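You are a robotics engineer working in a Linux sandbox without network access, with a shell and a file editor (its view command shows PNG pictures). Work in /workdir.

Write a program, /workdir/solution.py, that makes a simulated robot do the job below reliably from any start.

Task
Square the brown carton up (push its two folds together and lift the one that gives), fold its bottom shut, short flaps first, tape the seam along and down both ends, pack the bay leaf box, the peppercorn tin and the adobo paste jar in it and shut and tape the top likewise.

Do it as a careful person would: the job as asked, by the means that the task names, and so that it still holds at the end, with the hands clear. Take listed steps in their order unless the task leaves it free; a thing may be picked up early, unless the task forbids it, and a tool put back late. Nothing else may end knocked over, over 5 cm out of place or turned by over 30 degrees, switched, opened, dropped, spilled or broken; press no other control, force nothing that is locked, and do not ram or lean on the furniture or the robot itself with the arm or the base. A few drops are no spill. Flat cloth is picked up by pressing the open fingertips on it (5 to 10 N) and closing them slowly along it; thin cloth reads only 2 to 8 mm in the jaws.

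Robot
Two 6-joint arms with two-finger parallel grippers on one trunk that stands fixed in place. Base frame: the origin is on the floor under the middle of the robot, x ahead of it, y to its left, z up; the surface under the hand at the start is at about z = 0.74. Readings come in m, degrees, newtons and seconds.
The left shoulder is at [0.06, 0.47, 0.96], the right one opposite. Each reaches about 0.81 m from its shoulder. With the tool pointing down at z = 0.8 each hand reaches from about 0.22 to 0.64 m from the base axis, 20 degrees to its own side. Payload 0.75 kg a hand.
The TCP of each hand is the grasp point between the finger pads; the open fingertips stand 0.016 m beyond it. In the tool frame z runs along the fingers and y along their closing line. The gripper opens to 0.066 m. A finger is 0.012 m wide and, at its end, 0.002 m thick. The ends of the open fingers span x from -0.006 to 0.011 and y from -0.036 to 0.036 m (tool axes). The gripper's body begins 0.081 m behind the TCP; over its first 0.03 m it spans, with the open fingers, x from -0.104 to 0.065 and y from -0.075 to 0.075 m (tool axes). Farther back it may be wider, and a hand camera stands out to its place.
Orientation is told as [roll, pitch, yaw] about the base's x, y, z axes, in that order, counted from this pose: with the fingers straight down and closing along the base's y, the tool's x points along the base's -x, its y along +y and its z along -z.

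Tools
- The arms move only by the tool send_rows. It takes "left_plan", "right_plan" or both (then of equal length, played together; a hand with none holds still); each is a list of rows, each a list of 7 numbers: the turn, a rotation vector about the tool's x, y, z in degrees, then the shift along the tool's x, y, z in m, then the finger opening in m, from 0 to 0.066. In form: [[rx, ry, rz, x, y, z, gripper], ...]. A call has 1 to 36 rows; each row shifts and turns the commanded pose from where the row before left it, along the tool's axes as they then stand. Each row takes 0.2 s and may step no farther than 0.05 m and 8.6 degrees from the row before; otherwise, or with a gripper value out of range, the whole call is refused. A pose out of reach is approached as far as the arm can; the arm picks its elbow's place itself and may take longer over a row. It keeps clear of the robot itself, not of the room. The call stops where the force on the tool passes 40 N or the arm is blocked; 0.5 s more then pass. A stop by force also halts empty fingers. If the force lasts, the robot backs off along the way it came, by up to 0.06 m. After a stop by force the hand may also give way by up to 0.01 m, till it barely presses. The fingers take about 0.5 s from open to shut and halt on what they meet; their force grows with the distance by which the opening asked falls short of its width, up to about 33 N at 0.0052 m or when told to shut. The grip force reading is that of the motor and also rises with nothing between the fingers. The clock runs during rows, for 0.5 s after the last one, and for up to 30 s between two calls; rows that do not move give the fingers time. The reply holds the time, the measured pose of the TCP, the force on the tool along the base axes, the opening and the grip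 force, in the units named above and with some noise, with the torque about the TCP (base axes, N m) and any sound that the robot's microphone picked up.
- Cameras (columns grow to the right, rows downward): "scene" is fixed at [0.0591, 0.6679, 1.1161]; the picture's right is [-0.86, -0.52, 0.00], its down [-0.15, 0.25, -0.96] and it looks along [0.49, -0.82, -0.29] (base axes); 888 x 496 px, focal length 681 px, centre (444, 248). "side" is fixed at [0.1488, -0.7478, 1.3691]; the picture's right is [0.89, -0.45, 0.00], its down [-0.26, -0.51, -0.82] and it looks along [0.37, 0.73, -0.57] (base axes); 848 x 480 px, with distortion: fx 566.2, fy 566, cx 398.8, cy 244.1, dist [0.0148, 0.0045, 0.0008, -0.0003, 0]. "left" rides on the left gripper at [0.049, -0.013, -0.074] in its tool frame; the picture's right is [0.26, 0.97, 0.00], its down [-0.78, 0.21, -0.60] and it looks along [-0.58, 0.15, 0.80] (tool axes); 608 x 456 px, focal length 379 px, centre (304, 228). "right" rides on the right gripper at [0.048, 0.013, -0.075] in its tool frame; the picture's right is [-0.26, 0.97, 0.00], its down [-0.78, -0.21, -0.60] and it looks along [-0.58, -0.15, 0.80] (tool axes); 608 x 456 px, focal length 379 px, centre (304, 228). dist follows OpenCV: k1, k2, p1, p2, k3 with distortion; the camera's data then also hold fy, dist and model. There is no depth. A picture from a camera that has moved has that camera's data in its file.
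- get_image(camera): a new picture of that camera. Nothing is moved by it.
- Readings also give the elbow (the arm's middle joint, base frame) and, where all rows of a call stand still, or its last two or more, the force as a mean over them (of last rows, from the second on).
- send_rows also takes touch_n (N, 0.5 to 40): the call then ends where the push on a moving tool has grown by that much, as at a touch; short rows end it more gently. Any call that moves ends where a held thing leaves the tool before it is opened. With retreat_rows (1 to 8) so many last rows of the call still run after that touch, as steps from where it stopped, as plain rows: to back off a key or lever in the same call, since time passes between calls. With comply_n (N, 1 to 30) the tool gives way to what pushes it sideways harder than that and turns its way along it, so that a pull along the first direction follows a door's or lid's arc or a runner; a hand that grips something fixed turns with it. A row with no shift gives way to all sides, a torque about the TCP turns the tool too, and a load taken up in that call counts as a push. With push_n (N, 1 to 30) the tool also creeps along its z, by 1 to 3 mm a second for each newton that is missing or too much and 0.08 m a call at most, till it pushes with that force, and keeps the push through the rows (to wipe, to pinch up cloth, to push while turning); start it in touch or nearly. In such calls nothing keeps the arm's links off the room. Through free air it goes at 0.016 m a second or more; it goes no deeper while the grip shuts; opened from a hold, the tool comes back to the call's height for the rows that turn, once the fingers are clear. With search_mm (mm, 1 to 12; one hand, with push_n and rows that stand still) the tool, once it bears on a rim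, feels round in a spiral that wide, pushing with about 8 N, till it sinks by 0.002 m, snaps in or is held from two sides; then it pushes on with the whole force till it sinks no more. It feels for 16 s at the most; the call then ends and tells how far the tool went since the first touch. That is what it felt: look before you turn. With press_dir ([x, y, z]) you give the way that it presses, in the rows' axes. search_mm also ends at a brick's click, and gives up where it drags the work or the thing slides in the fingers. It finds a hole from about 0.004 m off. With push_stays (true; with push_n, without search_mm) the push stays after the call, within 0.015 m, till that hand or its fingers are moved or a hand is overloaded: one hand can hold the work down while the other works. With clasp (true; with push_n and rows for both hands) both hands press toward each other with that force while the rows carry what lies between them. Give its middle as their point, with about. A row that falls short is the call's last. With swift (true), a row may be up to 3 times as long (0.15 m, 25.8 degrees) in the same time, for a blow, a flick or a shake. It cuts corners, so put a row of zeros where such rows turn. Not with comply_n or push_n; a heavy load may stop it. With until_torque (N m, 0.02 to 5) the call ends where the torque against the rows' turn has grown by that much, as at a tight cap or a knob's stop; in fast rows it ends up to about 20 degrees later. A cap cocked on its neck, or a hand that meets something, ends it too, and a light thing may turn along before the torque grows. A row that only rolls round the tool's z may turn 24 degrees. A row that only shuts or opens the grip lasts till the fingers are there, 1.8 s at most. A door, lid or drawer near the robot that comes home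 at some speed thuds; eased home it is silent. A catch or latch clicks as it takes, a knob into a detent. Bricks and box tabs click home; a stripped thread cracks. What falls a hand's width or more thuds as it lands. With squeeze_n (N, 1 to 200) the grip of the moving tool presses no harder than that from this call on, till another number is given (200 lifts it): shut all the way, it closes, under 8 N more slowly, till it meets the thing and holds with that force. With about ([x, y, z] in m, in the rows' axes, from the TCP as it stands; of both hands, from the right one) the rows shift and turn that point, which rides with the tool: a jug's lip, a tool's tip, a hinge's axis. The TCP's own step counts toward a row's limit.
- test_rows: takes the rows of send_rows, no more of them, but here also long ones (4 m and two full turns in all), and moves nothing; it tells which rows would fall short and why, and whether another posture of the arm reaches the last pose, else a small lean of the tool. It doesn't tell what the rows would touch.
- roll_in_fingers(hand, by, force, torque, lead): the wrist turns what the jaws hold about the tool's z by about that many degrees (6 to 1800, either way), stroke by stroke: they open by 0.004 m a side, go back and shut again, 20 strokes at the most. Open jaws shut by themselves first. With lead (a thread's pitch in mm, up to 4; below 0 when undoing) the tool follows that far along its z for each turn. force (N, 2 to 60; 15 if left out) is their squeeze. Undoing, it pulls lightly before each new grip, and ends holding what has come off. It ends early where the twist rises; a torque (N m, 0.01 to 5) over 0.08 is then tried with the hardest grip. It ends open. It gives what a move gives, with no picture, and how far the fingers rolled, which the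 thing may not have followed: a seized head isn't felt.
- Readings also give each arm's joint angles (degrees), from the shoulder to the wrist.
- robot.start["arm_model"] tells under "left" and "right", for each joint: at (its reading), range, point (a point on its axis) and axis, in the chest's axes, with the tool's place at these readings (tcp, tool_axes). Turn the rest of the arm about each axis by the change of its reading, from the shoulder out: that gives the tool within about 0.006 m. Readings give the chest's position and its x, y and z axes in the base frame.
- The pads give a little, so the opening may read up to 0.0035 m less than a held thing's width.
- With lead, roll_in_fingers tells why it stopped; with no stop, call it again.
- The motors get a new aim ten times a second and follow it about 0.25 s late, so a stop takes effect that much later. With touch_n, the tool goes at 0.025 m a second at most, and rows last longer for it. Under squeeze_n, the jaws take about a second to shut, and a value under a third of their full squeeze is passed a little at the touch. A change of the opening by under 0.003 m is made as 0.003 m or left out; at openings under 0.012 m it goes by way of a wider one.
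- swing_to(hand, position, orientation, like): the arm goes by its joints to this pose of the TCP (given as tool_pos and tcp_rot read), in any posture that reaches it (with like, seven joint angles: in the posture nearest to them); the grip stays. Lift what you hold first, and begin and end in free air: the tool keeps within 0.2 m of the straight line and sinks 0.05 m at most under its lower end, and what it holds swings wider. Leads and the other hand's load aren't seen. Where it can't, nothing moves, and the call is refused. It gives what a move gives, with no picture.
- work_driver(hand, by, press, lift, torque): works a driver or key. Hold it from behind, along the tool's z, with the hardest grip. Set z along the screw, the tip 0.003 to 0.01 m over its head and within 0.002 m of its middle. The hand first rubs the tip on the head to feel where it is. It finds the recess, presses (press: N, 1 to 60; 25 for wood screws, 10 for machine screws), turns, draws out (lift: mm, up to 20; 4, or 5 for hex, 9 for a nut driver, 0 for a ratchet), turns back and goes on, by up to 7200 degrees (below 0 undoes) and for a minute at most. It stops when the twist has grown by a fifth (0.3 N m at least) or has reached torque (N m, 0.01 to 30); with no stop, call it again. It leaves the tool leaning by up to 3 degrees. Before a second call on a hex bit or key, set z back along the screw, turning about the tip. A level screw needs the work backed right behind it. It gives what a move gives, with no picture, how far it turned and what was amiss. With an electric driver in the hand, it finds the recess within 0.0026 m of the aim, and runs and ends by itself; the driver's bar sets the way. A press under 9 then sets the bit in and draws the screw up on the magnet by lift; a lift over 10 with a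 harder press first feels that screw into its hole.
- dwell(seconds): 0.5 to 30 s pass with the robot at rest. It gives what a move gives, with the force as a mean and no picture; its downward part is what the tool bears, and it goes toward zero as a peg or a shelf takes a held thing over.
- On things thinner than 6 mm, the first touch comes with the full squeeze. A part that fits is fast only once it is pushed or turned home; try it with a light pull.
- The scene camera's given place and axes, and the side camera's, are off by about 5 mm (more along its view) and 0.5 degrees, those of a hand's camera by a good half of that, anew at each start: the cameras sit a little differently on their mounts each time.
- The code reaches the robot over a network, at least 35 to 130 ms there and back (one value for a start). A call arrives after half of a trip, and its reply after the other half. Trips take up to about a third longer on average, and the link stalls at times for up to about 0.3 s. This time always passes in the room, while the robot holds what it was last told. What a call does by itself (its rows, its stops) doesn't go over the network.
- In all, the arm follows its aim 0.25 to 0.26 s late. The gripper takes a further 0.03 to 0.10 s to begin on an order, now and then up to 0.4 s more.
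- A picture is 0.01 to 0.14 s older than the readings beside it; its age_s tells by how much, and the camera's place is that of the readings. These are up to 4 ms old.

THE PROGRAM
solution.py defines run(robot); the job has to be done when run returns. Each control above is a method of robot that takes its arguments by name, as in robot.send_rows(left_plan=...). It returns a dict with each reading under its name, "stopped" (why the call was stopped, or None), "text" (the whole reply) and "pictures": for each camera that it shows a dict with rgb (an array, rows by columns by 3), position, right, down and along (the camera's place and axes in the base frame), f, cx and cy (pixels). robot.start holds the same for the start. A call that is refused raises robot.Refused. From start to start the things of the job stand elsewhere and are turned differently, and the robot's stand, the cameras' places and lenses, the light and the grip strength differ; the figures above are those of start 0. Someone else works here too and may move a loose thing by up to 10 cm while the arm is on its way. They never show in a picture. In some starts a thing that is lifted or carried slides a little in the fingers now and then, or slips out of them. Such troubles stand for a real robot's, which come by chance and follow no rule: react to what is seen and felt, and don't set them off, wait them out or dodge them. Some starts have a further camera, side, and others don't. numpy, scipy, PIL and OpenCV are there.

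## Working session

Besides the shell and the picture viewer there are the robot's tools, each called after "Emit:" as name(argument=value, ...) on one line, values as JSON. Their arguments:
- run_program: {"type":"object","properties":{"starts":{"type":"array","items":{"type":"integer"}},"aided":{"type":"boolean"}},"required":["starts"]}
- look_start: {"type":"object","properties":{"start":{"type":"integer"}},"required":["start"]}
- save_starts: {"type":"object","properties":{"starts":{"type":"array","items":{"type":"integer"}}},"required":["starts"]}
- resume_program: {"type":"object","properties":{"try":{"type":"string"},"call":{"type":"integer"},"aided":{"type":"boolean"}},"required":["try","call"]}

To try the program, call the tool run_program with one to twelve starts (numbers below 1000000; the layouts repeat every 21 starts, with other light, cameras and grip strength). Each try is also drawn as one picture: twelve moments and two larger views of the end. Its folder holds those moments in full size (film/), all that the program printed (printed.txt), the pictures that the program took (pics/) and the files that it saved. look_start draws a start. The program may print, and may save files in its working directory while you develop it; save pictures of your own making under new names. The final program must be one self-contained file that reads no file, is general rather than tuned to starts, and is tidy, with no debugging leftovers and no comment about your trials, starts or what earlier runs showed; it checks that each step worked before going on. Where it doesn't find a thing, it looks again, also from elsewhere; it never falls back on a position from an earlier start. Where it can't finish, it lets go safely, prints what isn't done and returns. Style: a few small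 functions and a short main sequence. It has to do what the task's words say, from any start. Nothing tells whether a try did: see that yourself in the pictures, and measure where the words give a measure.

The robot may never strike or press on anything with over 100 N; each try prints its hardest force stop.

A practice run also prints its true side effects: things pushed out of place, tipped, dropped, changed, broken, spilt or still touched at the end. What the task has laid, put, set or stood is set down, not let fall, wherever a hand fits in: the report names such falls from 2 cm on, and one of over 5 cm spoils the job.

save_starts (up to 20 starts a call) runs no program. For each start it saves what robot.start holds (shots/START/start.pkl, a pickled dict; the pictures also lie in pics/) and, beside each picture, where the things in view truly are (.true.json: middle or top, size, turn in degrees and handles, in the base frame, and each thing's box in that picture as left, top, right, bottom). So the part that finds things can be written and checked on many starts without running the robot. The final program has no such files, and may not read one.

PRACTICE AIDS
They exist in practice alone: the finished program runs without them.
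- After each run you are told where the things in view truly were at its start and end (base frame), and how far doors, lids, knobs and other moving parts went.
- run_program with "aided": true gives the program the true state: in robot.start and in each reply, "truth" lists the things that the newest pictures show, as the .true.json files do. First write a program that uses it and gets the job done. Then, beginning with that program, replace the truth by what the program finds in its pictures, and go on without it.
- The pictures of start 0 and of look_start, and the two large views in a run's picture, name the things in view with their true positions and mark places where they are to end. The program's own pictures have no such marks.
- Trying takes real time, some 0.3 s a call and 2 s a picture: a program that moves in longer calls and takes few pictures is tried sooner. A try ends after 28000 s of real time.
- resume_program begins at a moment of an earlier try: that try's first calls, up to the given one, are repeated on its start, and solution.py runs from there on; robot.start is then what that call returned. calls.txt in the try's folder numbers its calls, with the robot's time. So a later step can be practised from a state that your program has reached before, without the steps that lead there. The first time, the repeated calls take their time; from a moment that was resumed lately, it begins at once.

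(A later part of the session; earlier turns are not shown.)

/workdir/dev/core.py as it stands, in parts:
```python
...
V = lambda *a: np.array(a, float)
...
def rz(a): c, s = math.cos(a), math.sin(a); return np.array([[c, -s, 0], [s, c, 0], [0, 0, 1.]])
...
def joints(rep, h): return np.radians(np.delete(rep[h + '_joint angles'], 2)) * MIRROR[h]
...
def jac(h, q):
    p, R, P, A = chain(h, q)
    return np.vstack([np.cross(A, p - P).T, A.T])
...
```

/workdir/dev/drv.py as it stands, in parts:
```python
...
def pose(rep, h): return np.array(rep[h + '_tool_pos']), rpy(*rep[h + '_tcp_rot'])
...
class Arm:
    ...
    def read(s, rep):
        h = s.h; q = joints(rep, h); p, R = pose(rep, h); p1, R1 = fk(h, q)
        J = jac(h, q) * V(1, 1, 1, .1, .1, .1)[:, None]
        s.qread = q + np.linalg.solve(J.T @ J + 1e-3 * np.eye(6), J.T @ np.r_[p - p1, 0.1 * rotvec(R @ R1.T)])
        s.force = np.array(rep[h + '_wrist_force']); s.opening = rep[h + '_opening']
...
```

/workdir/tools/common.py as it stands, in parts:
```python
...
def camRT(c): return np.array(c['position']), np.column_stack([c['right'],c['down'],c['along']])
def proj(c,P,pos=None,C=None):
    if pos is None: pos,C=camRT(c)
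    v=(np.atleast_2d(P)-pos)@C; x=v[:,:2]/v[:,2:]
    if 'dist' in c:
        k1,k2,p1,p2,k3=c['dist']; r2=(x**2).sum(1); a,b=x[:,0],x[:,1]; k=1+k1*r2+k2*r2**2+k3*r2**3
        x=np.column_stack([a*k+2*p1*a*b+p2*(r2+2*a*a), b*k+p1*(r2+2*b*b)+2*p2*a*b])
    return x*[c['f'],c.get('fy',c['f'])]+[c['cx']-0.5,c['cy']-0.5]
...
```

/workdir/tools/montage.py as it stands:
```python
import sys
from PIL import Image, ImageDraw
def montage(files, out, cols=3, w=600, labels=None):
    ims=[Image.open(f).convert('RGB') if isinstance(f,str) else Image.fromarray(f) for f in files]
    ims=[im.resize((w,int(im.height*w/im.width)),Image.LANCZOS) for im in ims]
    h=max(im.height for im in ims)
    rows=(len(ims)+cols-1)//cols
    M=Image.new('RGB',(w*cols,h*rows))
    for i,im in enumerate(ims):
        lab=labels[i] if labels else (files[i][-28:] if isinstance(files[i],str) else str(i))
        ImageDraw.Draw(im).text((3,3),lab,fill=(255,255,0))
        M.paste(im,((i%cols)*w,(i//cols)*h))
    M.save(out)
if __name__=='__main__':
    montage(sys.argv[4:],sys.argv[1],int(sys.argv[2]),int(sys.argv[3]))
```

View /workdir/view/a.png

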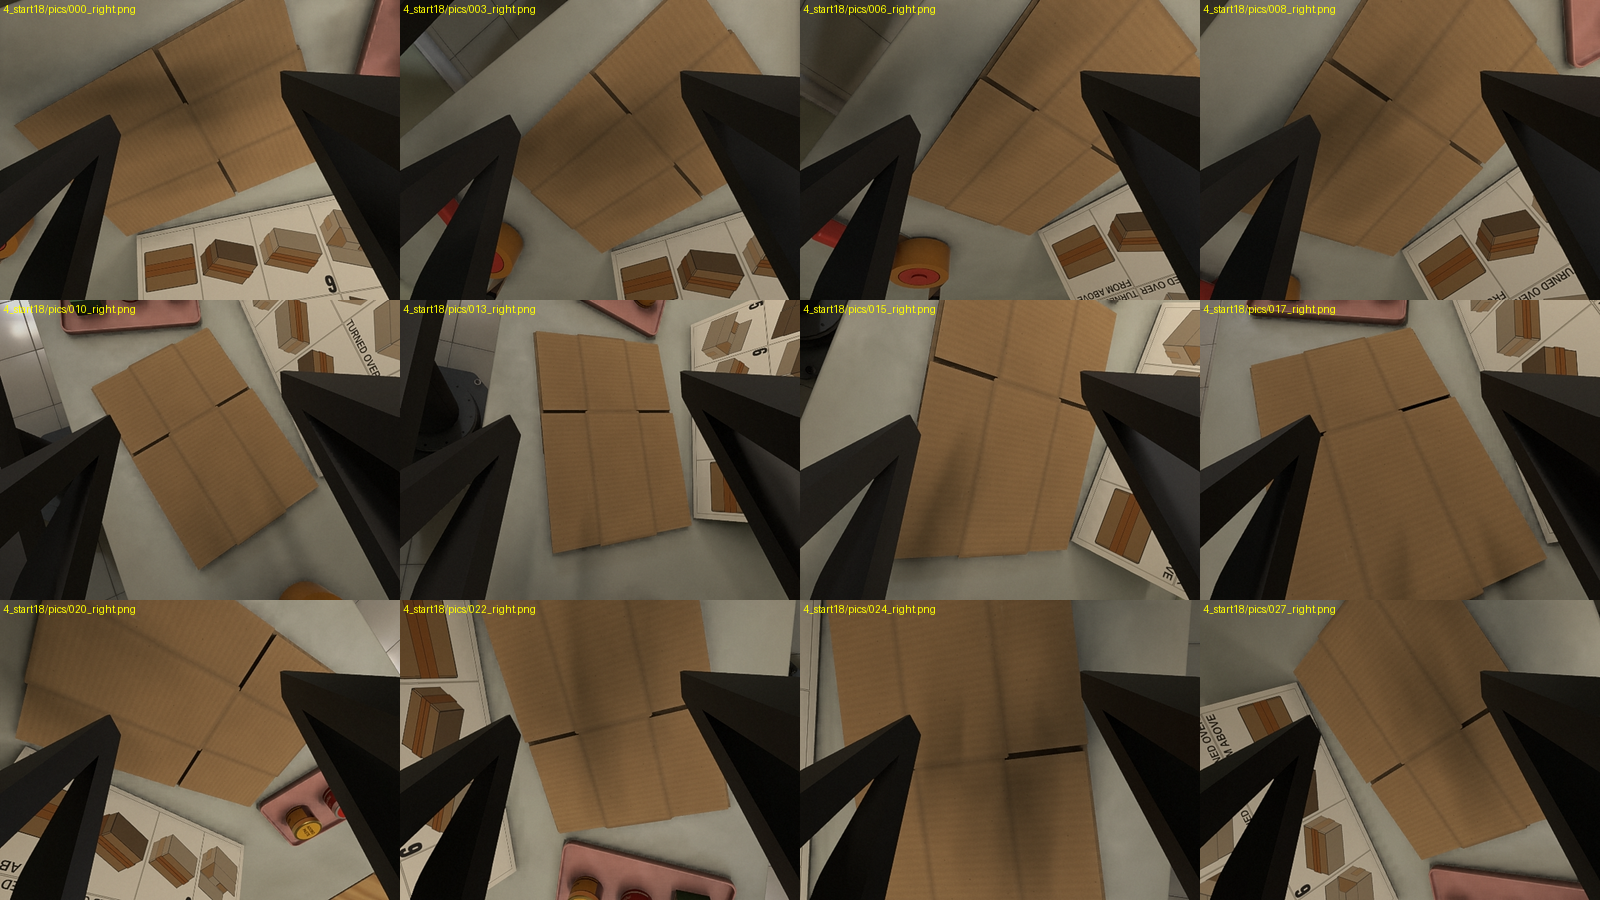

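```bash
cd /workdir; cat > /tmp/chk.py <<'E'
exec(open('/workdir/tools/common.py').read())
import json,glob
for s in list(range(21)):
    S=pickle.load(open(f'shots/{s}/start.pkl','rb')); T={}
    for f in glob.glob(f'shots/{s}/pics/*.true.json'):
        for t in json.load(open(f))['things']: T[t['name']]=t
    o=[]
    for h in ('left','right'):
        p,R=pose(S,h); c=S['pictures'][h]; pos,C=camRT(c)
        o.append(f"{(R.T@(pos-p)*1000).round(1)} f{c['f']:.0f}{'D' if 'dist' in c else ''}")
    c=T.get('brown carton',{}); g=T.get('red tape gun',{}); l=T.get('leaflet',{}); t=T.get('pink tray',{})
    f=lambda t:(t.get('centre',[0]*3)[:2],t.get('yaw'))
    print(s,*o,c.get('size'),*f(c),'|',*f(g),'|',*f(l),'|',*f(t), list(T) if not c else '')
print(S['pictures']['left'].keys(), S['pictures']['left']['position'], S['left_tool_pos'])
E
python3 /tmp/chk.py; cat dev/e2.py; cat tools/calib4.py
```

```text
0 [ 49.4 -13.  -73.6] f379 [ 48.8  12.8 -73.9] f379 [0.22, 0.101, 0.004] [0.483, -0.139] -95.0 | [0, 0] None | [0, 0] None | [0.519, 0.186] -115.0 
1 [ 48.4 -13.  -74.6] f379 [ 48.5  12.2 -73.8] f379 [0.22, 0.101, 0.004] [0.482, -0.207] -95.0 | [0, 0] None | [0, 0] None | [0, 0] None 
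2 [ 47.8 -12.9 -74.5] f379 [ 47.7  12.4 -73.9] f379 None [0, 0] None | [0, 0] None | [0, 0] None | [0.505, 0.267] -43.0 ['bay leaf box', 'brown carton inside', 'peppercorn tin', 'adobo paste jar', 'pink tray', 'brown carton left bottom flap', 'brown carton front bottom flap', 'brown carton left wall', 'brown carton back bottom flap', 'brown carton right bottom flap', 'brown carton back wall', 'brown carton left top flap', 'brown carton front top flap', 'brown carton right wall', 'brown carton back top flap', 'brown carton right top flap']
3 [ 48.1 -13.2 -74.2] f379 [ 47.9  12.4 -73.9] f379 [0.22, 0.101, 0.004] [0.424, -0.28] -86.0 | [0, 0] None | [0, 0] None | [0.501, 0.099] -125.0 
4 [ 48.1 -12.3 -74.1] f379 [ 47.8  13.4 -73.9] f379 None [0, 0] None | [0, 0] None | [0, 0] None | [0.505, 0.14] -153.0 ['bay leaf box', 'brown carton inside', 'peppercorn tin', 'adobo paste jar', 'brown carton back bottom flap', 'brown carton front bottom flap', 'brown carton left bottom flap', 'brown carton right bottom flap', 'brown carton back wall', 'brown carton left wall', 'pink tray', 'brown carton right wall', 'brown carton left top flap', 'brown carton back top flap', 'brown carton front top flap', 'brown carton right top flap']
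5 [ 48.3 -13.  -74.3] f379 [ 47.9  11.9 -73.9] f379 [0.22, 0.101, 0.004] [0.338, -0.145] -60.0 | [0, 0] None | [0, 0] None | [0, 0] None 
6 [ 48.7 -12.6 -74.2] f379 [ 48.9  12.5 -73.8] f379 [0.22, 0.101, 0.004] [0.397, -0.098] -81.0 | [0.425, -0.502] 1.0 | [0.68, -0.208] -92.0 | [0.457, 0.227] 72.0 
7 [ 48.5 -12.4 -74.2] f379 [ 49.   12.8 -73.8] f379 [0.22, 0.101, 0.004] [0.499, -0.201] -119.0 | [0, 0] None | [0, 0] None | [0.502, 0.115] -83.0 
8 [ 48.  -12.4 -74.5] f379 [ 47.7  13.3 -73.8] f379 [0.22, 0.101, 0.004] [0.445, -0.145] -90.0 | [0, 0] None | [0, 0] None | [0.387, 0.133] 12.0 
9 [ 48.3 -12.4 -74.5] f379 [ 48.9  13.  -74.1] f379 [0.22, 0.101, 0.004] [0.45, -0.248] -82.0 | [0, 0] None | [0, 0] None | [0.524, 0.044] 108.0 
10 [ 48.3 -12.8 -74.3] f379 [ 48.9  12.3 -73.6] f379 [0.22, 0.101, 0.004] [0.423, -0.038] -91.0 | [0, 0] None | [0, 0] None | [0.565, 0.275] -170.0 
11 [ 48.1 -13.  -74.4] f379 [ 47.7  12.6 -74.2] f379 [0.22, 0.101, 0.004] [0.478, -0.206] -101.0 | [0, 0] None | [0, 0] None | [0.546, 0.107] 75.0 
12 [ 48.3 -12.9 -74. ] f379 [ 49.   12.2 -73.9] f379 [0.22, 0.101, 0.004] [0.495, -0.234] -100.0 | [0, 0] None | [0, 0] None | [0, 0] None 
13 [ 48.1 -12.6 -74. ] f379 [ 48.4  13.3 -73.9] f379 [0.22, 0.101, 0.004] [0.495, -0.145] -90.0 | [0, 0] None | [0, 0] None | [0, 0] None 
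14 [ 48.5 -12.8 -74.6] f379 [ 48.6  11.8 -73.4] f379 [0.22, 0.101, 0.004] [0.414, -0.201] -69.0 | [0.408, -0.549] 16.0 | [0, 0] None | [0.382, 0.063] 101.0 
15 [ 48.  -13.2 -74.7] f379 [ 49.1  12.8 -73.1] f379 [0.22, 0.101, 0.004] [0.464, -0.248] -87.0 | [0, 0] None | [0, 0] None | [0.515, 0.086] 178.0 
16 [ 48.7 -12.9 -74.6] f379 [ 48.5  12.2 -74.3] f379 [0.22, 0.101, 0.004] [0.332, -0.168] -100.0 | [0, 0] None | [0, 0] None | [0.422, 0.122] -119.0 
17 [ 48.4 -12.6 -74.3] f379 [ 48.9  12.4 -73.8] f379 [0.22, 0.101, 0.004] [0.327, -0.218] -91.0 | [0.346, -0.594] 15.0 | [0.652, -0.249] -88.0 | [0.36, 0.108] -175.0 
18 [ 47.9 -12.7 -74.4] f379 [ 47.9  13.  -73.9] f379 [0.22, 0.101, 0.004] [0.445, -0.097] -80.0 | [0, 0] None | [0.726, -0.105] -91.0 | [0.433, 0.154] 76.0 
19 [ 48.8 -12.8 -74.4] f379 [ 48.6  12.1 -74. ] f379 [0.22, 0.101, 0.004] [0.44, -0.232] -81.0 | [0.502, -0.632] 7.0 | [0.799, -0.301] -87.0 | [0, 0] None 
20 [ 48.  -12.7 -74.4] f379 [ 47.9  12.7 -74.5] f379 None [0, 0] None | [0, 0] None | [0.754, -0.192] -90.0 | [0, 0] None ['bay leaf box', 'brown carton inside', 'peppercorn tin', 'adobo paste jar', 'brown carton front bottom flap', 'brown carton left bottom flap', 'brown carton back bottom flap', 'brown carton left wall', 'brown carton back wall', 'brown carton right bottom flap', 'brown carton right wall', 'brown carton left top flap', 'brown carton front top flap', 'brown carton back top flap', 'brown carton right top flap', 'leaflet']
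dict_keys(['position', 'right', 'down', 'along', 'f', 'cx', 'cy', 'age_s', 'rgb']) [0.2766 0.7088 1.1354] [0.323, 0.7204, 1.0598]
def run(robot):
    d = Drv(robot); rng = np.random.default_rng(1)
    T = {t['name']: t for t in robot.start['truth']}
    c = np.array(T['brown carton inside']['top']); yaw = np.radians(T['brown carton inside']['yaw'])
    c = c + rz(yaw) @ V(0.075, 0.045, 0); c[2] = 0.75
    park = {'left': V(0.35, 0.45, 1.05), 'right': V(0.35, -0.55, 1.05)}
    for h, o in (('right', 'left'), ('left', 'right')):
        d.send({o: d.jpath(o, ik(o, park[o], DOWN))})
        qs = []
        while len(qs) < 22:
            p = V(rng.uniform(0.25, 0.5), c[1] + (rng.uniform(-0.3, 0.25) if h == 'right' else rng.uniform(-0.1, 0.35)), rng.uniform(0.9, 1.15))
            R = Rot.random(random_state=rng).as_matrix()
            q = ik(h, p, R)
            if q is None or q[4] < 0.35 or q[4] > 2.0 or abs(q[3]) > 1.7 or abs(q[5]) > 2.6 or q[2] < 0.5 or R[2, 2] > 0: continue
            cp = p + R @ CAM[h][0]; C = R @ CAM[h][1]
            v = C.T @ (c - cp)
            if v[2] < 0.25 or abs(v[0] / v[2]) > 0.15 or abs(v[1] / v[2] + 0.15) > 0.15 or (cp - c)[2] / np.linalg.norm(cp - c) < 0.6: continue
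            if (p - R[:, 2] * 0.2)[0] > 0.52: continue
            qs.append(q)
        cur = joints(d.rep, h)
        while qs:
            k = int(np.argmin([np.abs(q - cur).max() for q in qs])); cur = qs.pop(k)
            d.send({h: d.jpath(h, cur)}); d.pic(h)
            p, R = pose(d.rep, h)
            print(h, np.degrees(cur).round(), p - d.cmd[h][0], np.degrees(joints(d.rep, h) - cur).round(2), d.rep[h + '_wrist_force'])
    d.pic('scene'); d.save()
exec(open('/workdir/tools/calib2.py').read().split('for run,E')[0])
for run,E in D.items():
  L=pickle.load(open(f'runs/{run}/log.pkl','rb')); c,Rc=carton_frame(L[0]['rep']['truth']); cc=c+Rc@V(.075,0,0)
  for h in ('right','left'):
    F=[e for e in E if e['h']==h and e['good']>80]
    def pred(x,e):
        q=joints(e['rep'],h); pr,Rr=fk(h,q)
        p,R=fk(h,q+x[:6]+x[15:21]*grav(h,q)+x[21:27]*np.sin(q)+x[27:33]*np.cos(q))
        # camera as given, moved with the tool
        cp=p+R@(Rr.T@(e['p0']-pr)+x[6:9]); C=R@Rot.from_rotvec(x[9:12]).as_matrix()@Rr.T@e['C0']
        Wd=rz(x[14]); return Wd@(cp-cc)+cc+V(x[12],x[13],0),Wd@C
    def err(x,e):
        cp,C=pred(x,e); return np.r_[e['pos']-cp,rotvec(e['C']@C.T)]
    for e in F: e['W']=np.linalg.cholesky(np.linalg.inv(e['cov']*0.5+np.diag([3e-4]*3+[1e-3]*3)**2)).T
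    for nm,pr in (('off',[.05]*6+[.003]*3+[.006]*3+[.001,.001,.006]+[1e-5]*18),('g',[.05]*6+[.003]*3+[.006]*3+[.001,.001,.006]+[.02]*6+[1e-5]*12),('ecc',[.05]*6+[.003]*3+[.006]*3+[.001,.001,.006]+[.02]*6+[.01]*12)):
        pr=np.array(pr)
        r=least_squares(lambda y:np.r_[np.concatenate([e['W']@err(y*pr,e) for e in F]),y],np.zeros(33),loss='soft_l1'); x=r.x*pr
        res=np.array([err(x,e) for e in F]); at=np.array([v[:3]+np.cross(v[3:],cc-e['pos']) for v,e in zip(res,F)])
        print(run,h,nm,'chi',np.sqrt(np.mean(r.fun**2)).round(2),'cam mm',(np.median(np.abs(res[:,:3]),0)*1480).round(1),'at carton',(np.median(np.abs(at),0)*1480).round(1),(np.abs(at).max(0)*1000).round(1),np.degrees(x[:6]).round(1),(x[6:9]*1000).round(1),np.degrees(x[9:12]).round(1),np.degrees(x[15:21]).round(2)[1:5] if nm=='g' else '')
```

```bash
cd /workdir; cat > tools/layouts.py <<'E'
exec(open('/workdir/tools/common.py').read())
import json,glob
def layout(s):
    T={}
    for f in glob.glob(f'/workdir/shots/{s}/pics/*.true.json'):
        for t in json.load(open(f))['things']: T[t['name'].replace('brown carton ','')]=t
    i=T['inside']; B=rz(np.radians(i['yaw'])); c=V(*i['top'][:2],0)+B@V(0,0.0447,0)
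    return T,c,i['yaw']
E
cat > /tmp/chk.py <<'E'
exec(open('/workdir/tools/layouts.py').read())
ims=[]
for s in list(range(22))+[27,48]:
    S=pickle.load(open(f'shots/{s}/start.pkl','rb')); T,c,yaw=layout(s); B=rz(np.radians(yaw))
    o=[]
    for h in ('right','left'):
        cam=S['pictures'][h]; im=cv2.GaussianBlur(cam['rgb'].astype(np.float32),(0,0),1.5)+2
        a=np.log(im[...,0]/im[...,1]); b=np.log(im[...,1]/im[...,2]); I=im.mean(2)
        m=(I>60); H,ea,eb=np.histogram2d(a[m],b[m],[np.arange(-.2,.2,.01),np.arange(-.2,.3,.01)]); H=cv2.GaussianBlur(H,(0,0),1); i,j=np.unravel_index(H.argmax(),H.shape)
        w=V(ea[i],eb[j])+.005
        g=np.array([(u,v,.75) for u in np.arange(-.07,.22,.01) for v in np.arange(-.09,.09,.01)])@B.T+c; u=proj(cam,g).round().astype(int); ok=(u[:,0]>=0)&(u[:,0]<608)&(u[:,1]>=0)&(u[:,1]<456); u=u[ok]; u=u[I[u[:,1],u[:,0]]>50]
        o.append(f"{h[0]} white {w.round(2)} I{np.median(I[(abs(a-w[0])<.02)&(abs(b-w[1])<.02)&m]):.0f} "+(f"carton {(V(np.median(a[u[:,1],u[:,0]]),np.median(b[u[:,1],u[:,0]]))-w).round(2)} I{np.median(I[u[:,1],u[:,0]]):.0f} n{len(u)}" if len(u)>30 else ''))
    ims.append(S['pictures']['right']['rgb'])
    print(s,c[:2].round(3),yaw,*o)
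montage(ims,'view/a.png',6,280)
E
python3 /tmp/chk.py
```

```text
0 [ 0.483 -0.139] -95.0 r white [0.13 0.12] I151 carton [0.24 0.3 ] I99 n520 l white [0.08 0.11] I136 
1 [ 0.483 -0.207] -95.0 r white [0.19 0.19] I150 carton [0.22 0.29] I98 n341 l white [0.05 0.09] I174 carton [0.24 0.29] I117 n37
2 [ 0.492 -0.137] -90.0 r white [0.03 0.12] I134 carton [0.24 0.3 ] I103 n457 l white [0.07 0.13] I147 
3 [ 0.425 -0.279] -86.0 r white [0.13 0.16] I165 carton [0.2  0.29] I84 n503 l white [0.09 0.14] I158 
4 [ 0.532 -0.163] -94.0 r white [0.14 0.16] I98 carton [0.23 0.3 ] I86 n509 l white [0.06 0.1 ] I153 
5 [ 0.339 -0.145] -60.0 r white [0.09 0.13] I104 carton [0.23 0.3 ] I75 n349 l white [0.11 0.15] I136 carton [0.23 0.29] I87 n149
6 [ 0.397 -0.098] -81.0 r white [0.08 0.12] I157 carton [0.2  0.29] I79 n483 l white [0.06 0.12] I152 
7 [ 0.499 -0.201] -119.0 r white [0.02 0.06] I171 carton [0.19 0.28] I87 n535 l white [0.03 0.06] I183 
8 [ 0.445 -0.145] -90.0 r white [0.09 0.15] I144 carton [0.2  0.29] I79 n479 l white [0.12 0.19] I131 
9 [ 0.45  -0.248] -82.0 r white [0.09 0.17] I193 carton [0.22 0.27] I128 n481 l white [0.06 0.11] I149 
10 [ 0.424 -0.038] -91.0 r white [0.07 0.15] I123 carton [0.22 0.28] I82 n512 l white [0.06 0.14] I139 
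11 [ 0.478 -0.206] -101.0 r white [0.1  0.13] I149 carton [0.2  0.27] I83 n484 l white [0.04 0.09] I140 
12 [ 0.495 -0.235] -100.0 r white [0.03 0.11] I148 carton [0.19 0.29] I79 n447 l white [0.14 0.22] I112 
13 [ 0.495 -0.145] -90.0 r white [0.05 0.09] I153 carton [0.2  0.28] I87 n494 l white [0.04 0.07] I134 
14 [ 0.414 -0.201] -69.0 r white [0.05 0.16] I112 carton [0.23 0.27] I111 n451 l white [0.03 0.11] I165 
15 [ 0.465 -0.248] -87.0 r white [0.12 0.12] I167 carton [0.2  0.28] I100 n478 l white [0.07 0.08] I165 
16 [ 0.332 -0.168] -100.0 r white [0.09 0.15] I150 carton [0.21 0.28] I93 n225 l white [0.05 0.13] I139 
17 [ 0.328 -0.218] -91.0 r white [0.09 0.12] I132 carton [0.21 0.29] I69 n278 l white [0.1  0.15] I134 
18 [ 0.445 -0.097] -80.0 r white [0.06 0.17] I109 carton [0.22 0.28] I86 n494 l white [0.04 0.11] I145 carton [0.23 0.3 ] I75 n60
19 [ 0.44  -0.232] -81.0 r white [0.03 0.1 ] I132 carton [0.22 0.29] I100 n386 l white [0.02 0.09] I176 
20 [ 0.453 -0.116] -71.0 r white [0.08 0.16] I125 carton [0.23 0.3 ] I103 n479 l white [0.16 0.25] I151 
21 [ 0.483 -0.139] -95.0 r white [0.05 0.1 ] I122 carton [0.21 0.27] I78 n482 l white [0.05 0.08] I154 carton [0.24 0.3 ] I98 n49
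27 [ 0.397 -0.098] -81.0 r white [0.08 0.12] I191 carton [0.19 0.28] I98 n495 l white [0.07 0.14] I154 
48 [ 0.397 -0.098] -81.0 r white [-0.    0.12] I126 carton [0.22 0.28] I94 n500 l white [0.02 0.11] I164 
```

View /workdir/view/a.png

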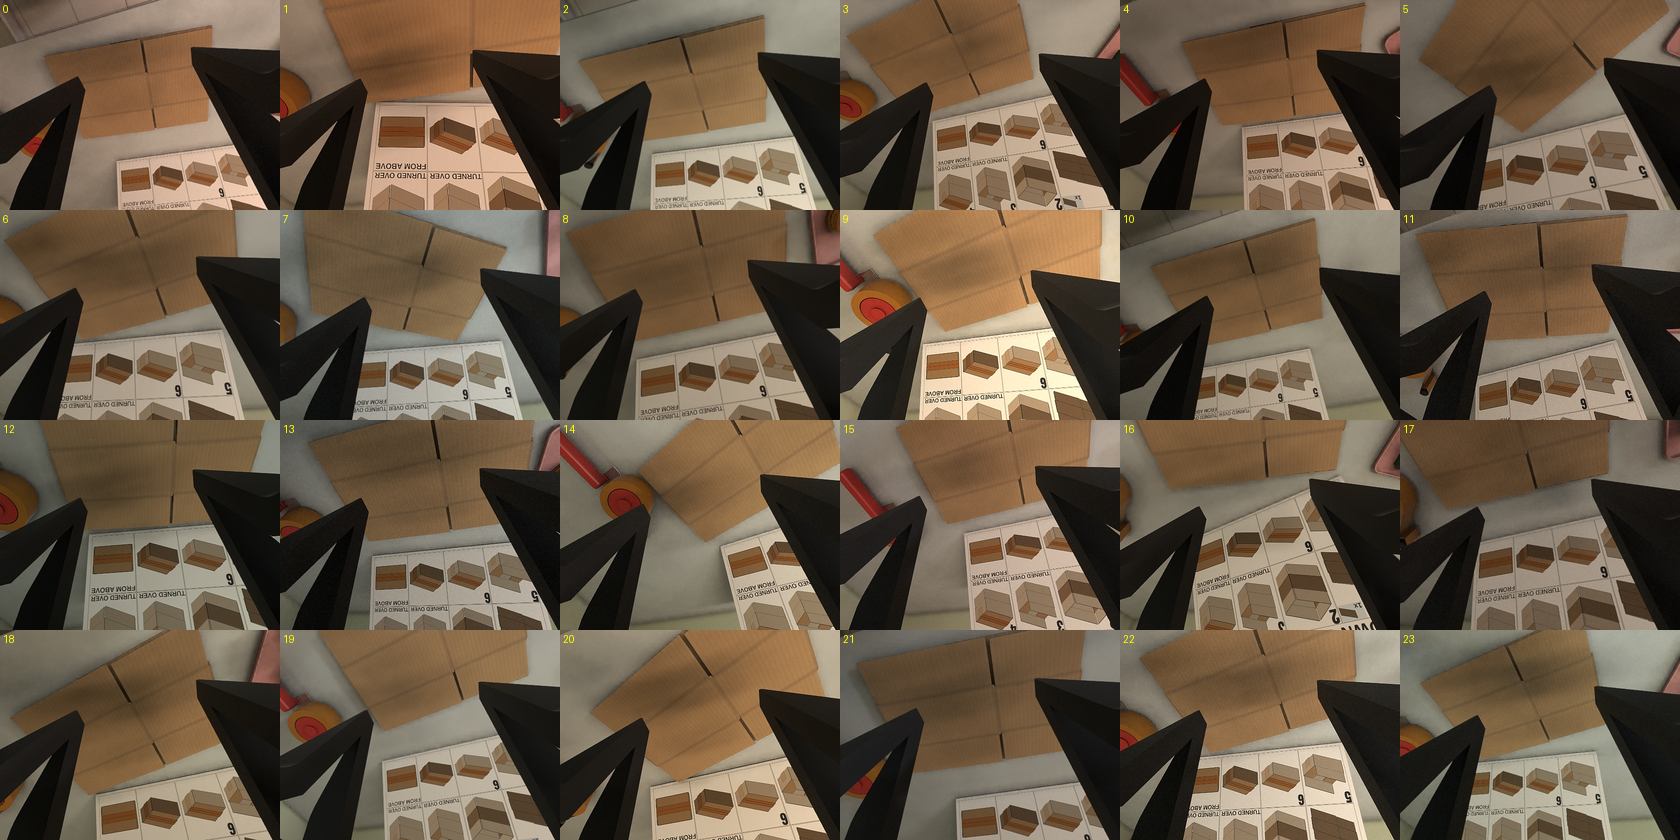

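```bash
mkdir -p /workdir/src; cd /workdir/src; cat > a_geo.py <<'E'
import math

import cv2
import numpy as np
from scipy.ndimage import map_coordinates
from scipy.optimize import least_squares
from scipy.spatial.transform import Rotation

X, Y, Z = np.eye(3)
TABLE = 0.74
OPEN = 0.066


class Trouble(Exception):
    """A step cannot be finished."""


# ---------------------------------------------------------------- geometry

def V(*values):
    return np.array(values, float)


def unit(v):
    return np.asarray(v, float) / np.linalg.norm(v)


def spin(vector):
    """Rotation matrix of a rotation vector in radians."""
    return Rotation.from_rotvec(vector).as_matrix()


def turn(axis, degrees):
    return spin(unit(axis) * math.radians(degrees))


def rotvec(R):
    return Rotation.from_matrix(R).as_rotvec()


def angle_between(A, B):
    return math.degrees(math.acos(min(1, max(-1, (np.sum(A * B) - 1) / 2))))


def frame(z, x):
    """Axes whose z is given and whose x is as near to the given one as can be."""
    z = unit(z)
    x = unit(x - z * (x @ z))
    return np.column_stack([x, np.cross(z, x), z])


def rx(a):
    c, s = math.cos(a), math.sin(a)
    return np.array([[1, 0, 0], [0, c, -s], [0, s, c]])


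def ry(a):
    c, s = math.cos(a), math.sin(a)
    return np.array([[c, 0, s], [0, 1, 0], [-s, 0, c]])


def rz(a):
    c, s = math.cos(a), math.sin(a)
    return np.array([[c, -s, 0], [s, c, 0], [0, 0, 1]])


def sind(degrees):
    return math.sin(math.radians(degrees))


def cosd(degrees):
    return math.cos(math.radians(degrees))


# ---------------------------------------------------------------- kinematics

DOWN = np.diag([-1.0, 1.0, -1.0])
SHOULDER = {'left': V(0.06, 0.47, 0.96), 'right': V(0.06, -0.47, 0.96)}
JOINT_SIGNS = {'left': V(-1, 1, 1, -1, 1, -1), 'right': V(1, 1, 1, 1, 1, 1)}
JOINT_MIN = np.radians([-172, -102, 4, -170, -102, -170])
JOINT_MAX = np.radians([172, 68, 175, 170, 123, 170])
UPPER_ARM, FOREARM, HAND = V(0.06, 0, 0.3), 0.3, 0.1997
FLANGE = np.array([[0, 0, 1.0], [0, 1, 0], [-1, 0, 0]])


def chain(side, q):
    """The tool's place and axes, and a point on each joint's axis with its direction."""
    R1 = rz(q[0])
    R3 = R1 @ ry(q[1] + q[2] - math.pi / 2)
    R4 = R3 @ rx(q[3])
    R6 = R4 @ ry(q[4]) @ rx(q[5])
    shoulder = SHOULDER[side]
    elbow = shoulder + R1 @ ry(q[1]) @ UPPER_ARM
    wrist = elbow + R3[:, 0] * FOREARM
    points = np.array([shoulder, shoulder, elbow, wrist, wrist, wrist])
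    axes = np.array([Z, R1[:, 1], R1[:, 1], R3[:, 0], R4[:, 1], R6[:, 0]])
    return wrist + R6[:, 0] * HAND, R6 @ FLANGE, points, axes


def forward(side, q):
    return chain(side, q)[:2]


def jacobian(side, q):
    p, _, points, axes = chain(side, q)
    return np.vstack([np.cross(axes, p - points).T, axes.T])


def inverse(side, p, R, near=None):
    """Joint angles for a pose, with the wrist bent the way nearest to near; None out of reach."""
    d = p - R[:, 2] * HAND - SHOULDER[side]
    span, upper = np.linalg.norm(d), np.linalg.norm(UPPER_ARM)
    if not 0.1 < span < upper + FOREARM - 0.004:
        return None
    crank = math.atan2(UPPER_ARM[0], UPPER_ARM[2])
    rise = math.acos((upper ** 2 + span ** 2 - FOREARM ** 2) / (2 * upper * span))
    bend = math.acos((span ** 2 - upper ** 2 - FOREARM ** 2) / (2 * upper * FOREARM))
    arm = [math.atan2(d[1], d[0]), math.atan2(math.hypot(d[0], d[1]), d[2]) - rise - crank, bend + crank]
    M = (rz(arm[0]) @ ry(arm[1] + arm[2] - math.pi / 2)).T @ R @ FLANGE.T
    ways = [V(*arm, math.atan2(s * M[1, 0], -s * M[2, 0]), s * math.acos(min(1, max(-1, M[0, 0]))),
              math.atan2(s * M[0, 1], s * M[0, 2])) for s in (1, -1)]
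    q = ways[0] if near is None else min(ways, key=lambda way: np.abs(way - near).sum())
    return q if np.all(q > JOINT_MIN) and np.all(q < JOINT_MAX) else None


def refine(side, q, p, R):
    """Joint angles close to q that agree with a finely measured pose."""
    p0, R0 = forward(side, q)
    J = jacobian(side, q) * V(1, 1, 1, 0.1, 0.1, 0.1)[:, None]
    return q + np.linalg.solve(J.T @ J + 1e-4 * np.eye(6), J.T @ np.r_[p - p0, 0.1 * rotvec(R @ R0.T)])


def lag(side, q, way):
    """How far the soft joints stay behind their aim: sag under the links' weight, and friction."""
    _, R, points, axes = chain(side, q)
    load = np.zeros(6)
    for joint, centre, mass in ((1, points[1:3].mean(0), 0.8), (2, points[2:4].mean(0), 0.75),
                                (5, points[3] + 0.09 * R[:, 2], 0.7)):
        load[:joint + 1] += (axes * np.cross(centre - points, -9.81 * mass * Z)).sum(1)[:joint + 1]
    friction = V(0.1, 0.25 + 0.085 * abs(load[1]), 0.45, 0.33, 0.3, 0.25)
    return np.radians(V(0, 0.13, 0.1, 0.4, 0.35, 0) * load - way * friction)


E
cat > b_arm.py <<'E'
# ---------------------------------------------------------------- arms

class Arm:
    """One arm. Poses are true ones: the errors of the readings are allowed for."""

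    def __init__(self, side, reply):
        self.side = side
        self.errors = np.zeros(12)      # joint offsets, then shift and turn of the camera on its mount
        self.way = np.zeros(6)          # the direction in which each joint last moved
        self.trim = np.zeros(6)         # measured correction of the commanded pose
        self.grip = OPEN
        self.read(reply)
        self.aim = (forward(side, self.reading)[0] + V(0.001, 0, 0.0055), DOWN)
        self.target = self.reading.copy()

    def read(self, reply):
        get = lambda name: np.array(reply[f'{self.side}_{name}'], float)
        q = np.radians(np.delete(get('joint angles'), 2)) * JOINT_SIGNS[self.side]
        R = Rotation.from_euler('xyz', get('tcp_rot'), degrees=True).as_matrix() @ DOWN
        self.reading = refine(self.side, q, get('tool_pos'), R)
        self.force, self.opening = get('wrist_force'), float(get('opening'))

    @property
    def at(self):
        return forward(self.side, self.reading + self.errors[:6])

    @property
    def goal(self):
        return forward(self.side, self.target + self.errors[:6])

    def solve(self, p, R, near=None):
        q = inverse(self.side, p, R, self.target + self.errors[:6] if near is None else near)
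        if q is None:
            raise Trouble(f'the {self.side} hand cannot reach {np.round(p, 3)}')
        return q

    def row(self, p, R, grip):
        """The row that takes the commanded pose to where it must be for the hand to get to p, R."""
        q = self.solve(p, R) - self.errors[:6]
        self.way = np.clip(self.way + (q - self.target) / math.radians(0.4), -1, 1)
        self.target, self.grip = q, grip
        p, R = forward(self.side, q - lag(self.side, q, self.way))
        p0, R0 = self.aim
        twist = np.degrees(rotvec(R0.T @ spin(self.trim[3:]) @ R))
        shift = R0.T @ (p + self.trim[:3] - p0)
        twist *= min(1, 8.5 / (np.linalg.norm(twist) + 1e-9))
        shift *= min(1, 0.049 / (np.linalg.norm(shift) + 1e-9))
        self.aim = (p0 + R0 @ shift, R0 @ spin(np.radians(twist)))
        return [float(value) for value in (*twist, *shift, grip)]

    def halted(self):
        """After a stop the commanded pose is the measured one."""
        self.target = self.reading.copy()
        self.aim = forward(self.side, self.target - lag(self.side, self.target, self.way))
        self.trim[:] = 0

    def line(self, *keys, step=0.03, after=None):
        """Poses along straight lines through keys (place, axes, opening); None keeps a value."""
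        poses = list(after or [])
        p0, R0, g0 = poses[-1] if poses else (*self.goal, self.grip)
        for key in keys:
            p1, R1, g1 = (old if new is None else new for new, old in zip((*key, None, None), (p0, R0, g0)))
            twist = rotvec(R0.T @ R1)
            n = max(1, math.ceil(np.linalg.norm(p1 - p0) / step - 1e-6), math.ceil(angle_between(R0, R1) / 6.5))
            poses += [(p0 + (p1 - p0) * i / n, R0 @ spin(twist * i / n), g1) for i in range(1, n + 1)]
            p0, R0, g0 = p1, R1, g1
        return poses

    def swing(self, p, R, grip=None, near=None):
        """Poses along an even move of the joints."""
        q0, q1 = self.target + self.errors[:6], self.solve(p, R, near)
        fine = [forward(self.side, q0 + (q1 - q0) * t) for t in np.linspace(0, 1, 41)]
        pace = [max(np.linalg.norm(a[0] - b[0]) / 0.035, angle_between(a[1], b[1]) / 7) for a, b in zip(fine, fine[1:])]
        n = max(1, math.ceil(max(pace) * 40))
        return [(*forward(self.side, q0 + (q1 - q0) * i / n), self.grip if grip is None else grip)
                for i in range(1, n + 1)]


class Rig:
    """Both arms and their cameras."""

    def __init__(self, robot):
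        self.robot = robot
        self.left, self.right = Arm('left', robot.start), Arm('right', robot.start)

    def move(self, left=None, right=None, **options):
        """Plays lists of poses; returns why they were stopped, or None."""
        paths = {arm: path for arm, path in ((self.left, left), (self.right, right)) if path}
        count = max(map(len, paths.values()))
        for first in range(0, count, 36):
            rows = range(first, min(count, first + 36))
            plans = {arm.side + '_plan': [arm.row(*path[min(i, len(path) - 1)]) for i in rows]
                     for arm, path in paths.items()}
            reply = self.robot.send_rows(**plans, **options)
            self.left.read(reply)
            self.right.read(reply)
            if reply['stopped']:
                for arm in paths:
                    arm.halted()
                return reply['stopped']
        return None

    def settle(self, *arms, within=0.0015):
        """Corrects hands in free air till they are where they were sent."""
        for _ in range(3):
            again = {}
            for arm in arms:
                (p, R), (p1, R1) = arm.goal, arm.at
                if np.linalg.norm(p - p1) > within:
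                    arm.trim += np.r_[p - p1, 0.5 * rotvec(R @ R1.T)]
                    again[arm.side] = [(p, R, arm.grip)]
            if not again:
                break
            self.move(**again)

    def look(self, arm):
        return View(arm, self.robot.get_image(camera=arm.side)['pictures'][arm.side])


E
cat > c_see.py <<'E'
# ---------------------------------------------------------------- pictures

def mount(side):
    """Place and axes (right, down, along) of a hand camera in the tool's frame."""
    s = 1 if side == 'left' else -1
    return V(0.0484, -0.0126 * s, -0.0741), frame(V(-0.5775, 0.153 * s, 0.802), V(0.2565 * s, 0.9665, 0))


def camera_pose(side, q, errors):
    p, R = forward(side, q + errors[:6])
    place, axes = mount(side)
    return p + R @ (place + errors[6:9]), R @ spin(errors[9:]) @ axes


def looking(side, eye, spot, roll):
    """The tool's pose that puts its camera at eye, with spot in the free part of the picture."""
    place, axes = mount(side)
    along = unit(spot - eye)
    camera = frame(along, np.cross(turn(Z, roll) @ X, along)) @ rx(math.radians(-8))
    R = camera @ axes.T
    return eye - R @ place, R


def finger_corners(opening):
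    """Corners of the two fingers' hulls in the tool's frame."""
    half = opening / 2
    section = [(x, half + y, z) for z, xs, ys in ((0.016, (-0.002, 0.007), (0, 0.002)),
                                                  (-0.036, (-0.022, 0.033), (0.003, 0.024)),
                                                  (-0.06, (-0.022, 0.033), (0.005, 0.026)))
               for x in xs for y in ys]
    return [np.array(section) * V(1, s, 1) for s in (1, -1)]


def sample(image, pixels, outside=0):
    return map_coordinates(image, [pixels[..., 1], pixels[..., 0]], order=1, cval=outside)


class View:
    """A picture from a hand camera."""

    def __init__(self, arm, picture):
        self.arm = arm
        self.focal, self.centre = picture['f'], V(picture['cx'], picture['cy']) - 0.5
        place, axes = mount(arm.side)
        R = np.column_stack([picture['right'], picture['down'], picture['along']]) @ axes.T
        self.q = refine(arm.side, arm.reading, picture['position'] - R @ place, R)
        self.rgb = cv2.GaussianBlur(picture['rgb'].astype(np.float32), (0, 0), 0.7)
        self.hidden = np.ones(self.rgb.shape[:2], np.float32)
        self.hidden[3:-3, 3:-3] = 0
        for corners in finger_corners(arm.opening):
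            hull = cv2.convexHull(self.pixels(corners, (place, axes)).astype(np.int32))
            cv2.fillConvexPoly(self.hidden, hull, 1)
            cv2.polylines(self.hidden, [hull], True, 1, 34)

    @property
    def pose(self):
        return camera_pose(self.arm.side, self.q, self.arm.errors)

    def pixels(self, points, pose=None):
        place, axes = pose or self.pose
        seen = (points - place) @ axes
        return seen[..., :2] / np.maximum(seen[..., 2:], 0.005) * self.focal + self.centre

    def tint(self, blur=1.0):
        """Log ratios of red to green and of green to blue: colour whatever the brightness."""
        return -np.diff(np.log(cv2.GaussianBlur(self.rgb, (0, 0), blur) + 2), axis=2)

    def commonest(self, low, high):
        """The commonest tint within a range."""
        tints = self.tint(1.5)[(self.hidden == 0) & (self.rgb.mean(2) > 45)]
        bins = [np.arange(a, b, 0.01) for a, b in zip(low, high)]
        counts = cv2.GaussianBlur(np.histogram2d(*tints.T, bins)[0], (0, 0), 1.5, borderType=cv2.BORDER_CONSTANT)
        return V(*low) + 0.01 * (V(*np.unravel_index(counts.argmax(), counts.shape)) + 0.5)

    def likeness(self, tint, spread):
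        """From 0 to 1: how near each pixel comes to a tint."""
        return np.exp(-(((self.tint() - tint) / spread) ** 2).sum(2) / 2).astype(np.float32) * (self.rgb.max(2) > 22)

    def from_above(self, image, height, middle, size, cell):
        """image laid out on a level plane (rows along x, columns along y), zero where it is hidden."""
        steps = np.arange(-size, size + cell / 2, cell)
        grid = np.stack(np.broadcast_arrays(middle[0] + steps[:, None], middle[1] + steps, height), -1)
        return sample(image * (1 - self.hidden), self.pixels(grid)).astype(np.float32), grid


def best_match(plan, grid, shape, yaws):
    """Score, place and yaw at which shape (a function of two coordinates) best matches a plan view."""
    cell = grid[1, 0, 0] - grid[0, 0, 0]
    steps = np.arange(-round(0.26 / cell), round(0.26 / cell) + 1) * cell
    best = (-np.inf, None, None)
    for yaw in yaws:
        c, s = cosd(yaw), sind(yaw)
        kernel = shape(c * steps[:, None] + s * steps, c * steps - s * steps[:, None]).astype(np.float32)
        scores = cv2.filter2D(plan, -1, kernel, borderType=cv2.BORDER_CONSTANT) / np.abs(kernel).sum()
        at = np.unravel_index(scores.argmax(), scores.shape)
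        if scores[at] > best[0]:
            best = (scores[at], grid[at], yaw)
    return best


def find_edges(view, image, pixels, normals, reach, least):
    """Along each normal, the pixel where image drops most, and whether the drop is clear."""
    steps = np.arange(-reach, reach + 0.01, 0.25 if reach < 5 else 0.5)
    line = pixels[:, None] + normals[:, None] * steps[:, None]
    drop = sample(image, line - normals[:, None]) - sample(image, line + normals[:, None])
    drop[sample(view.hidden, line, 1) > 0] = 0
    at = drop.argmax(1)
    return line[np.arange(len(line)), at], (drop.max(1) > least) & (at > 0) & (at < len(steps) - 1)


# ---------------------------------------------------------------- the flat carton, and calibration on it

LONG, WIDE, HIGH, FLAP, BOARD = 0.22, 0.15, 0.101, 0.076, 0.0035
CARD_SPREAD = V(0.05, 0.07)


def flat_outline():
    """Points on the flat carton's upper edges, and the outward direction at each.

    The frame stands on the table under the middle of the front wall, x toward the right fold.
    """
    edges = [((-0.11, 0.046), (-0.11, -0.046)), ((0.26, -0.046), (0.26, 0.046))]
    for left, right, end in ((-0.107, 0.037, 0.123), (0.043, 0.257, 0.127)):
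        corners = [(right, 0.052), (right, end), (left, end), (left, 0.052)]
        for a, b in zip(corners, corners[1:]):
            edges += [(a, b), ((b[0], -b[1]), (a[0], -a[1]))]
    points, outward = [], []
    for a, b in np.array(edges):
        n = int(np.linalg.norm(b - a) / 0.006)
        for t in (np.arange(n) + 0.5) / n:
            x, y = a + (b - a) * t
            points.append((x, y, min(0.0125, 0.0081 + 0.035 * (x + 0.11))))
            outward.append(unit(np.cross(np.r_[b - a, 0], Z)))
    return np.array(points), np.array(outward)


def spot_flat(view):
    """Rough place and yaw of the flat carton in a picture, or None."""
    card = view.likeness(view.commonest((0.17, 0.3), (0.5, 0.62)), CARD_SPREAD)
    plan, grid = view.from_above(2 * card - 1, TABLE + 0.01, V(0.45, -0.15), 0.5, 0.005)
    inside = lambda u, v, rim: (np.abs(u) < 0.185 + rim) & (np.abs(v) < 0.125 + rim)
    score, middle, yaw = best_match(plan, grid, lambda u, v: 2 * inside(u, v, 0) - 1 * inside(u, v, 0.03),
                                    np.arange(-180, 0, 3))
    return (V(*middle[:2], TABLE) - 0.075 * turn(Z, yaw) @ X, yaw) if score > 0.25 else None


def locate_camera(view):
    """The camera's pose in the flat carton's frame and the covariance of that, or None."""
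    rough = spot_flat(view)
    if rough is None:
        return None
    B, (place, axes) = turn(Z, rough[1]), view.pose
    pose = lambda x: (B.T @ (place - rough[0]) + x[:3], spin(x[3:]) @ B.T @ axes)
    points, outward = flat_outline()
    slot = (np.abs(points[:, 0] - 0.04) < 0.004) & (np.abs(outward[:, 0]) > 0.5)
    warmth, x = view.rgb[..., 0] - view.rgb[..., 2], np.zeros(6)
    for reach in (28, 15, 8, 4, 2.5, 2.5):
        pixels = view.pixels(points, pose(x))
        along = view.pixels(points + 0.001 * np.cross(Z, outward), pose(x)) - pixels
        normals = along[:, ::-1] * V(-1, 1) / np.linalg.norm(along, axis=1)[:, None]
        found, clear = find_edges(view, warmth, pixels, normals, reach, 8)
        clear &= ~slot | (reach < 10)
        miss = lambda x: ((view.pixels(points[clear], pose(x)) - found[clear]) * normals[clear]).sum(1)
        fit = least_squares(lambda x: np.r_[miss(x), x[:3] / 0.02, x[3:] / 0.06], x,
                            loss='cauchy', f_scale=max(0.5, reach / 6))
        x = fit.x
    return (*pose(x), np.linalg.inv(fit.jac.T @ fit.jac)) if (np.abs(miss(x)) < 0.8).sum() > 70 else None


ERROR_SIZES = np.r_[np.radians([1.5, 0.5, 0.5, 3, 2, 3]), [0.003] * 3, np.radians([0.3] * 3)]


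def adjust(sightings, origin, yaw):
    """Errors of both arms and the carton's pose that explain all sightings, and each one's misfit."""
    weights = [np.linalg.cholesky(np.linalg.inv(0.5 * spread + np.diag([4e-4] * 3 + [1.2e-3] * 3) ** 2)).T
               for _, (_, _, spread) in sightings]

    def unpack(x):
        errors = {'left': x[:12] * ERROR_SIZES, 'right': x[12:24] * ERROR_SIZES}
        return errors, origin + V(x[24], x[25], 0) * 0.05, yaw + 10 * x[26]

    def misfits(x):
        errors, place, heading = unpack(x)
        B = rz(math.radians(heading))
        for (view, (eye, axes, _)), weight in zip(sightings, weights):
            p, R = camera_pose(view.arm.side, view.q, errors[view.arm.side])
            yield weight @ np.r_[B.T @ (p - place) - eye, rotvec(B.T @ R @ axes.T)]

    x = least_squares(lambda x: np.concatenate([*misfits(x), x]), np.zeros(27), loss='soft_l1', f_scale=2).x
    return *unpack(x), np.array([np.linalg.norm(m) for m in misfits(x)])


E
cat > /workdir/tools/lib.py <<'E'
import sys, pickle, json, glob, time
sys.path.insert(0,'/workdir/tools')
for _f in sorted(glob.glob('/workdir/src/[a-x]_*.py')): exec(compile(open(_f).read(),_f,'exec'))
np.set_printoptions(precision=4, suppress=True, linewidth=170)
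from montage import montage
def layout(s):
    T={}
    for f in glob.glob(f'/workdir/shots/{s}/pics/*.true.json'):
        for t in json.load(open(f))['things']: T[t['name'].replace('brown carton ','')]=t
    i=T['inside']; B=turn(Z,i['yaw']); c=V(*i['top'][:2],TABLE)+B@V(0,0.0447,0)
    return T,c,i['yaw']
E
cat > /tmp/t.py <<'E'
exec(open('/workdir/tools/lib.py').read())
for run in ('004_start6','004_start18','004_start10'):
    L=pickle.load(open(f'/workdir/runs/{run}/log.pkl','rb')); S=[]; t0=time.time()
    arms={h:Arm(h,L[0]['rep']) for h in ('left','right')}; bad=0
    for e in L:
        if e['kind']=='pic' and e['cam'] in arms:
            a=arms[e['cam']]; a.read(e['last']); v=View(a,e['rep']['pictures'][a.side]); s=locate_camera(v)
            if s: S.append((v,s))
            else: bad+=1
    print(run,len(S),bad,time.time()-t0); t0=time.time()
    o,y=spot_flat(S[0][0]); E,o2,y2,m=adjust(S,o,y); print(time.time()-t0,o,y,o2,y2,layout(int(run.split('t')[-1]))[1:],m.round(1))
    for h in E: print(h,np.degrees(E[h][:6]).round(1),(E[h][6:9]*1000).round(1),np.degrees(E[h][9:]).round(2))
v=S[0][0]; w=S[-1][0]
montage([(u.rgb*(1-0.5*u.hidden[...,None])+60*u.hidden[...,None]).astype(np.uint8) for u in (v,w)],'/workdir/view/a.png',2,608)
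E
python3 /tmp/t.py
```

```text
004_start6 43 1 9.304768323898315
1.9164555072784424 [ 0.3922 -0.0854  0.74  ] -84 [ 0.3909 -0.0977  0.74  ] -80.39239112344598 (array([ 0.3971, -0.098 ,  0.74  ]), -81.0) [ 1.9  1.9  1.6  2.8  2.   1.7  8.   1.8  3.6  2.9  2.5  1.5  4.9  1.1  2.3  2.7  7.9  2.4  3.9  2.  12.2  3.2  2.6  3.4  4.   7.5  2.2  4.5  3.3  2.8  3.3  6.8  2.9
  6.   3.   1.9  2.8  6.1  4.9  6.   4.9  8.   4. ]
left [-0.7  0.4 -0.2  2.1  1.4 -4.3] [-3.4 -2.9  4.5] [ 0.15  0.18 -0.01]
right [ 0.6 -0.1 -0.1 -1.5  1.5 -2.1] [-4.7  0.1  3.7] [-0.05  0.16 -0.03]
004_start18 43 1 8.784104585647583
2.1610007286071777 [ 0.4756 -0.1326  0.74  ] -75 [ 0.4446 -0.0919  0.74  ] -78.8528380622165 (array([ 0.445 , -0.0972,  0.74  ]), -80.0) [10.3 10.   3.3  5.9  7.5  3.5  5.6  2.3  9.   3.5  1.5  3.4  3.   6.6  5.6  2.9  5.3  3.9  3.3  3.   3.1  1.8  3.2  8.3  9.6  6.3  6.6  3.5  2.7  5.5  6.9  3.   2.8
  5.6  5.3  4.4  9.4  4.4  6.1 11.2  8.3  4.   2.2]
left [ 2.3 -0.7  0.5 -4.6  1.7  0.4] [ 1.  -0.5 -5.8] [0.05 0.15 0.01]
right [-1.1 -0.5 -0.   4.5 -0.2 -0.6] [-3.1  2.4  4.4] [ 0.48 -0.08 -0.03]
004_start10 42 2 9.04667329788208
2.1432573795318604 [ 0.4361 -0.0651  0.74  ] -87 [ 0.4204 -0.032   0.74  ] -89.61879874133099 (array([ 0.4237, -0.0378,  0.74  ]), -91.0) [2.8 3.  3.4 8.  1.8 2.3 3.4 1.8 3.5 3.4 2.2 2.8 5.2 4.1 2.8 2.8 8.  6.2 6.6 2.7 8.6 5.  4.  5.6 3.4 8.7 4.4 9.9 8.4 3.8 4.6 5.  4.7 4.2 6.1 5.4 8.9 5.6 3.9 2.3 3.3 6.9]
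left [ 1.7 -0.5  0.7 -2.5  1.8  0.3] [ 1.1  0.8 -3.1] [ 0.25  0.21 -0.01]
right [ 0.  -0.5  0.5  2.4 -1.8  0.4] [ 2.8 -2.5 -0.8] [-0.01  0.45  0.03]
```

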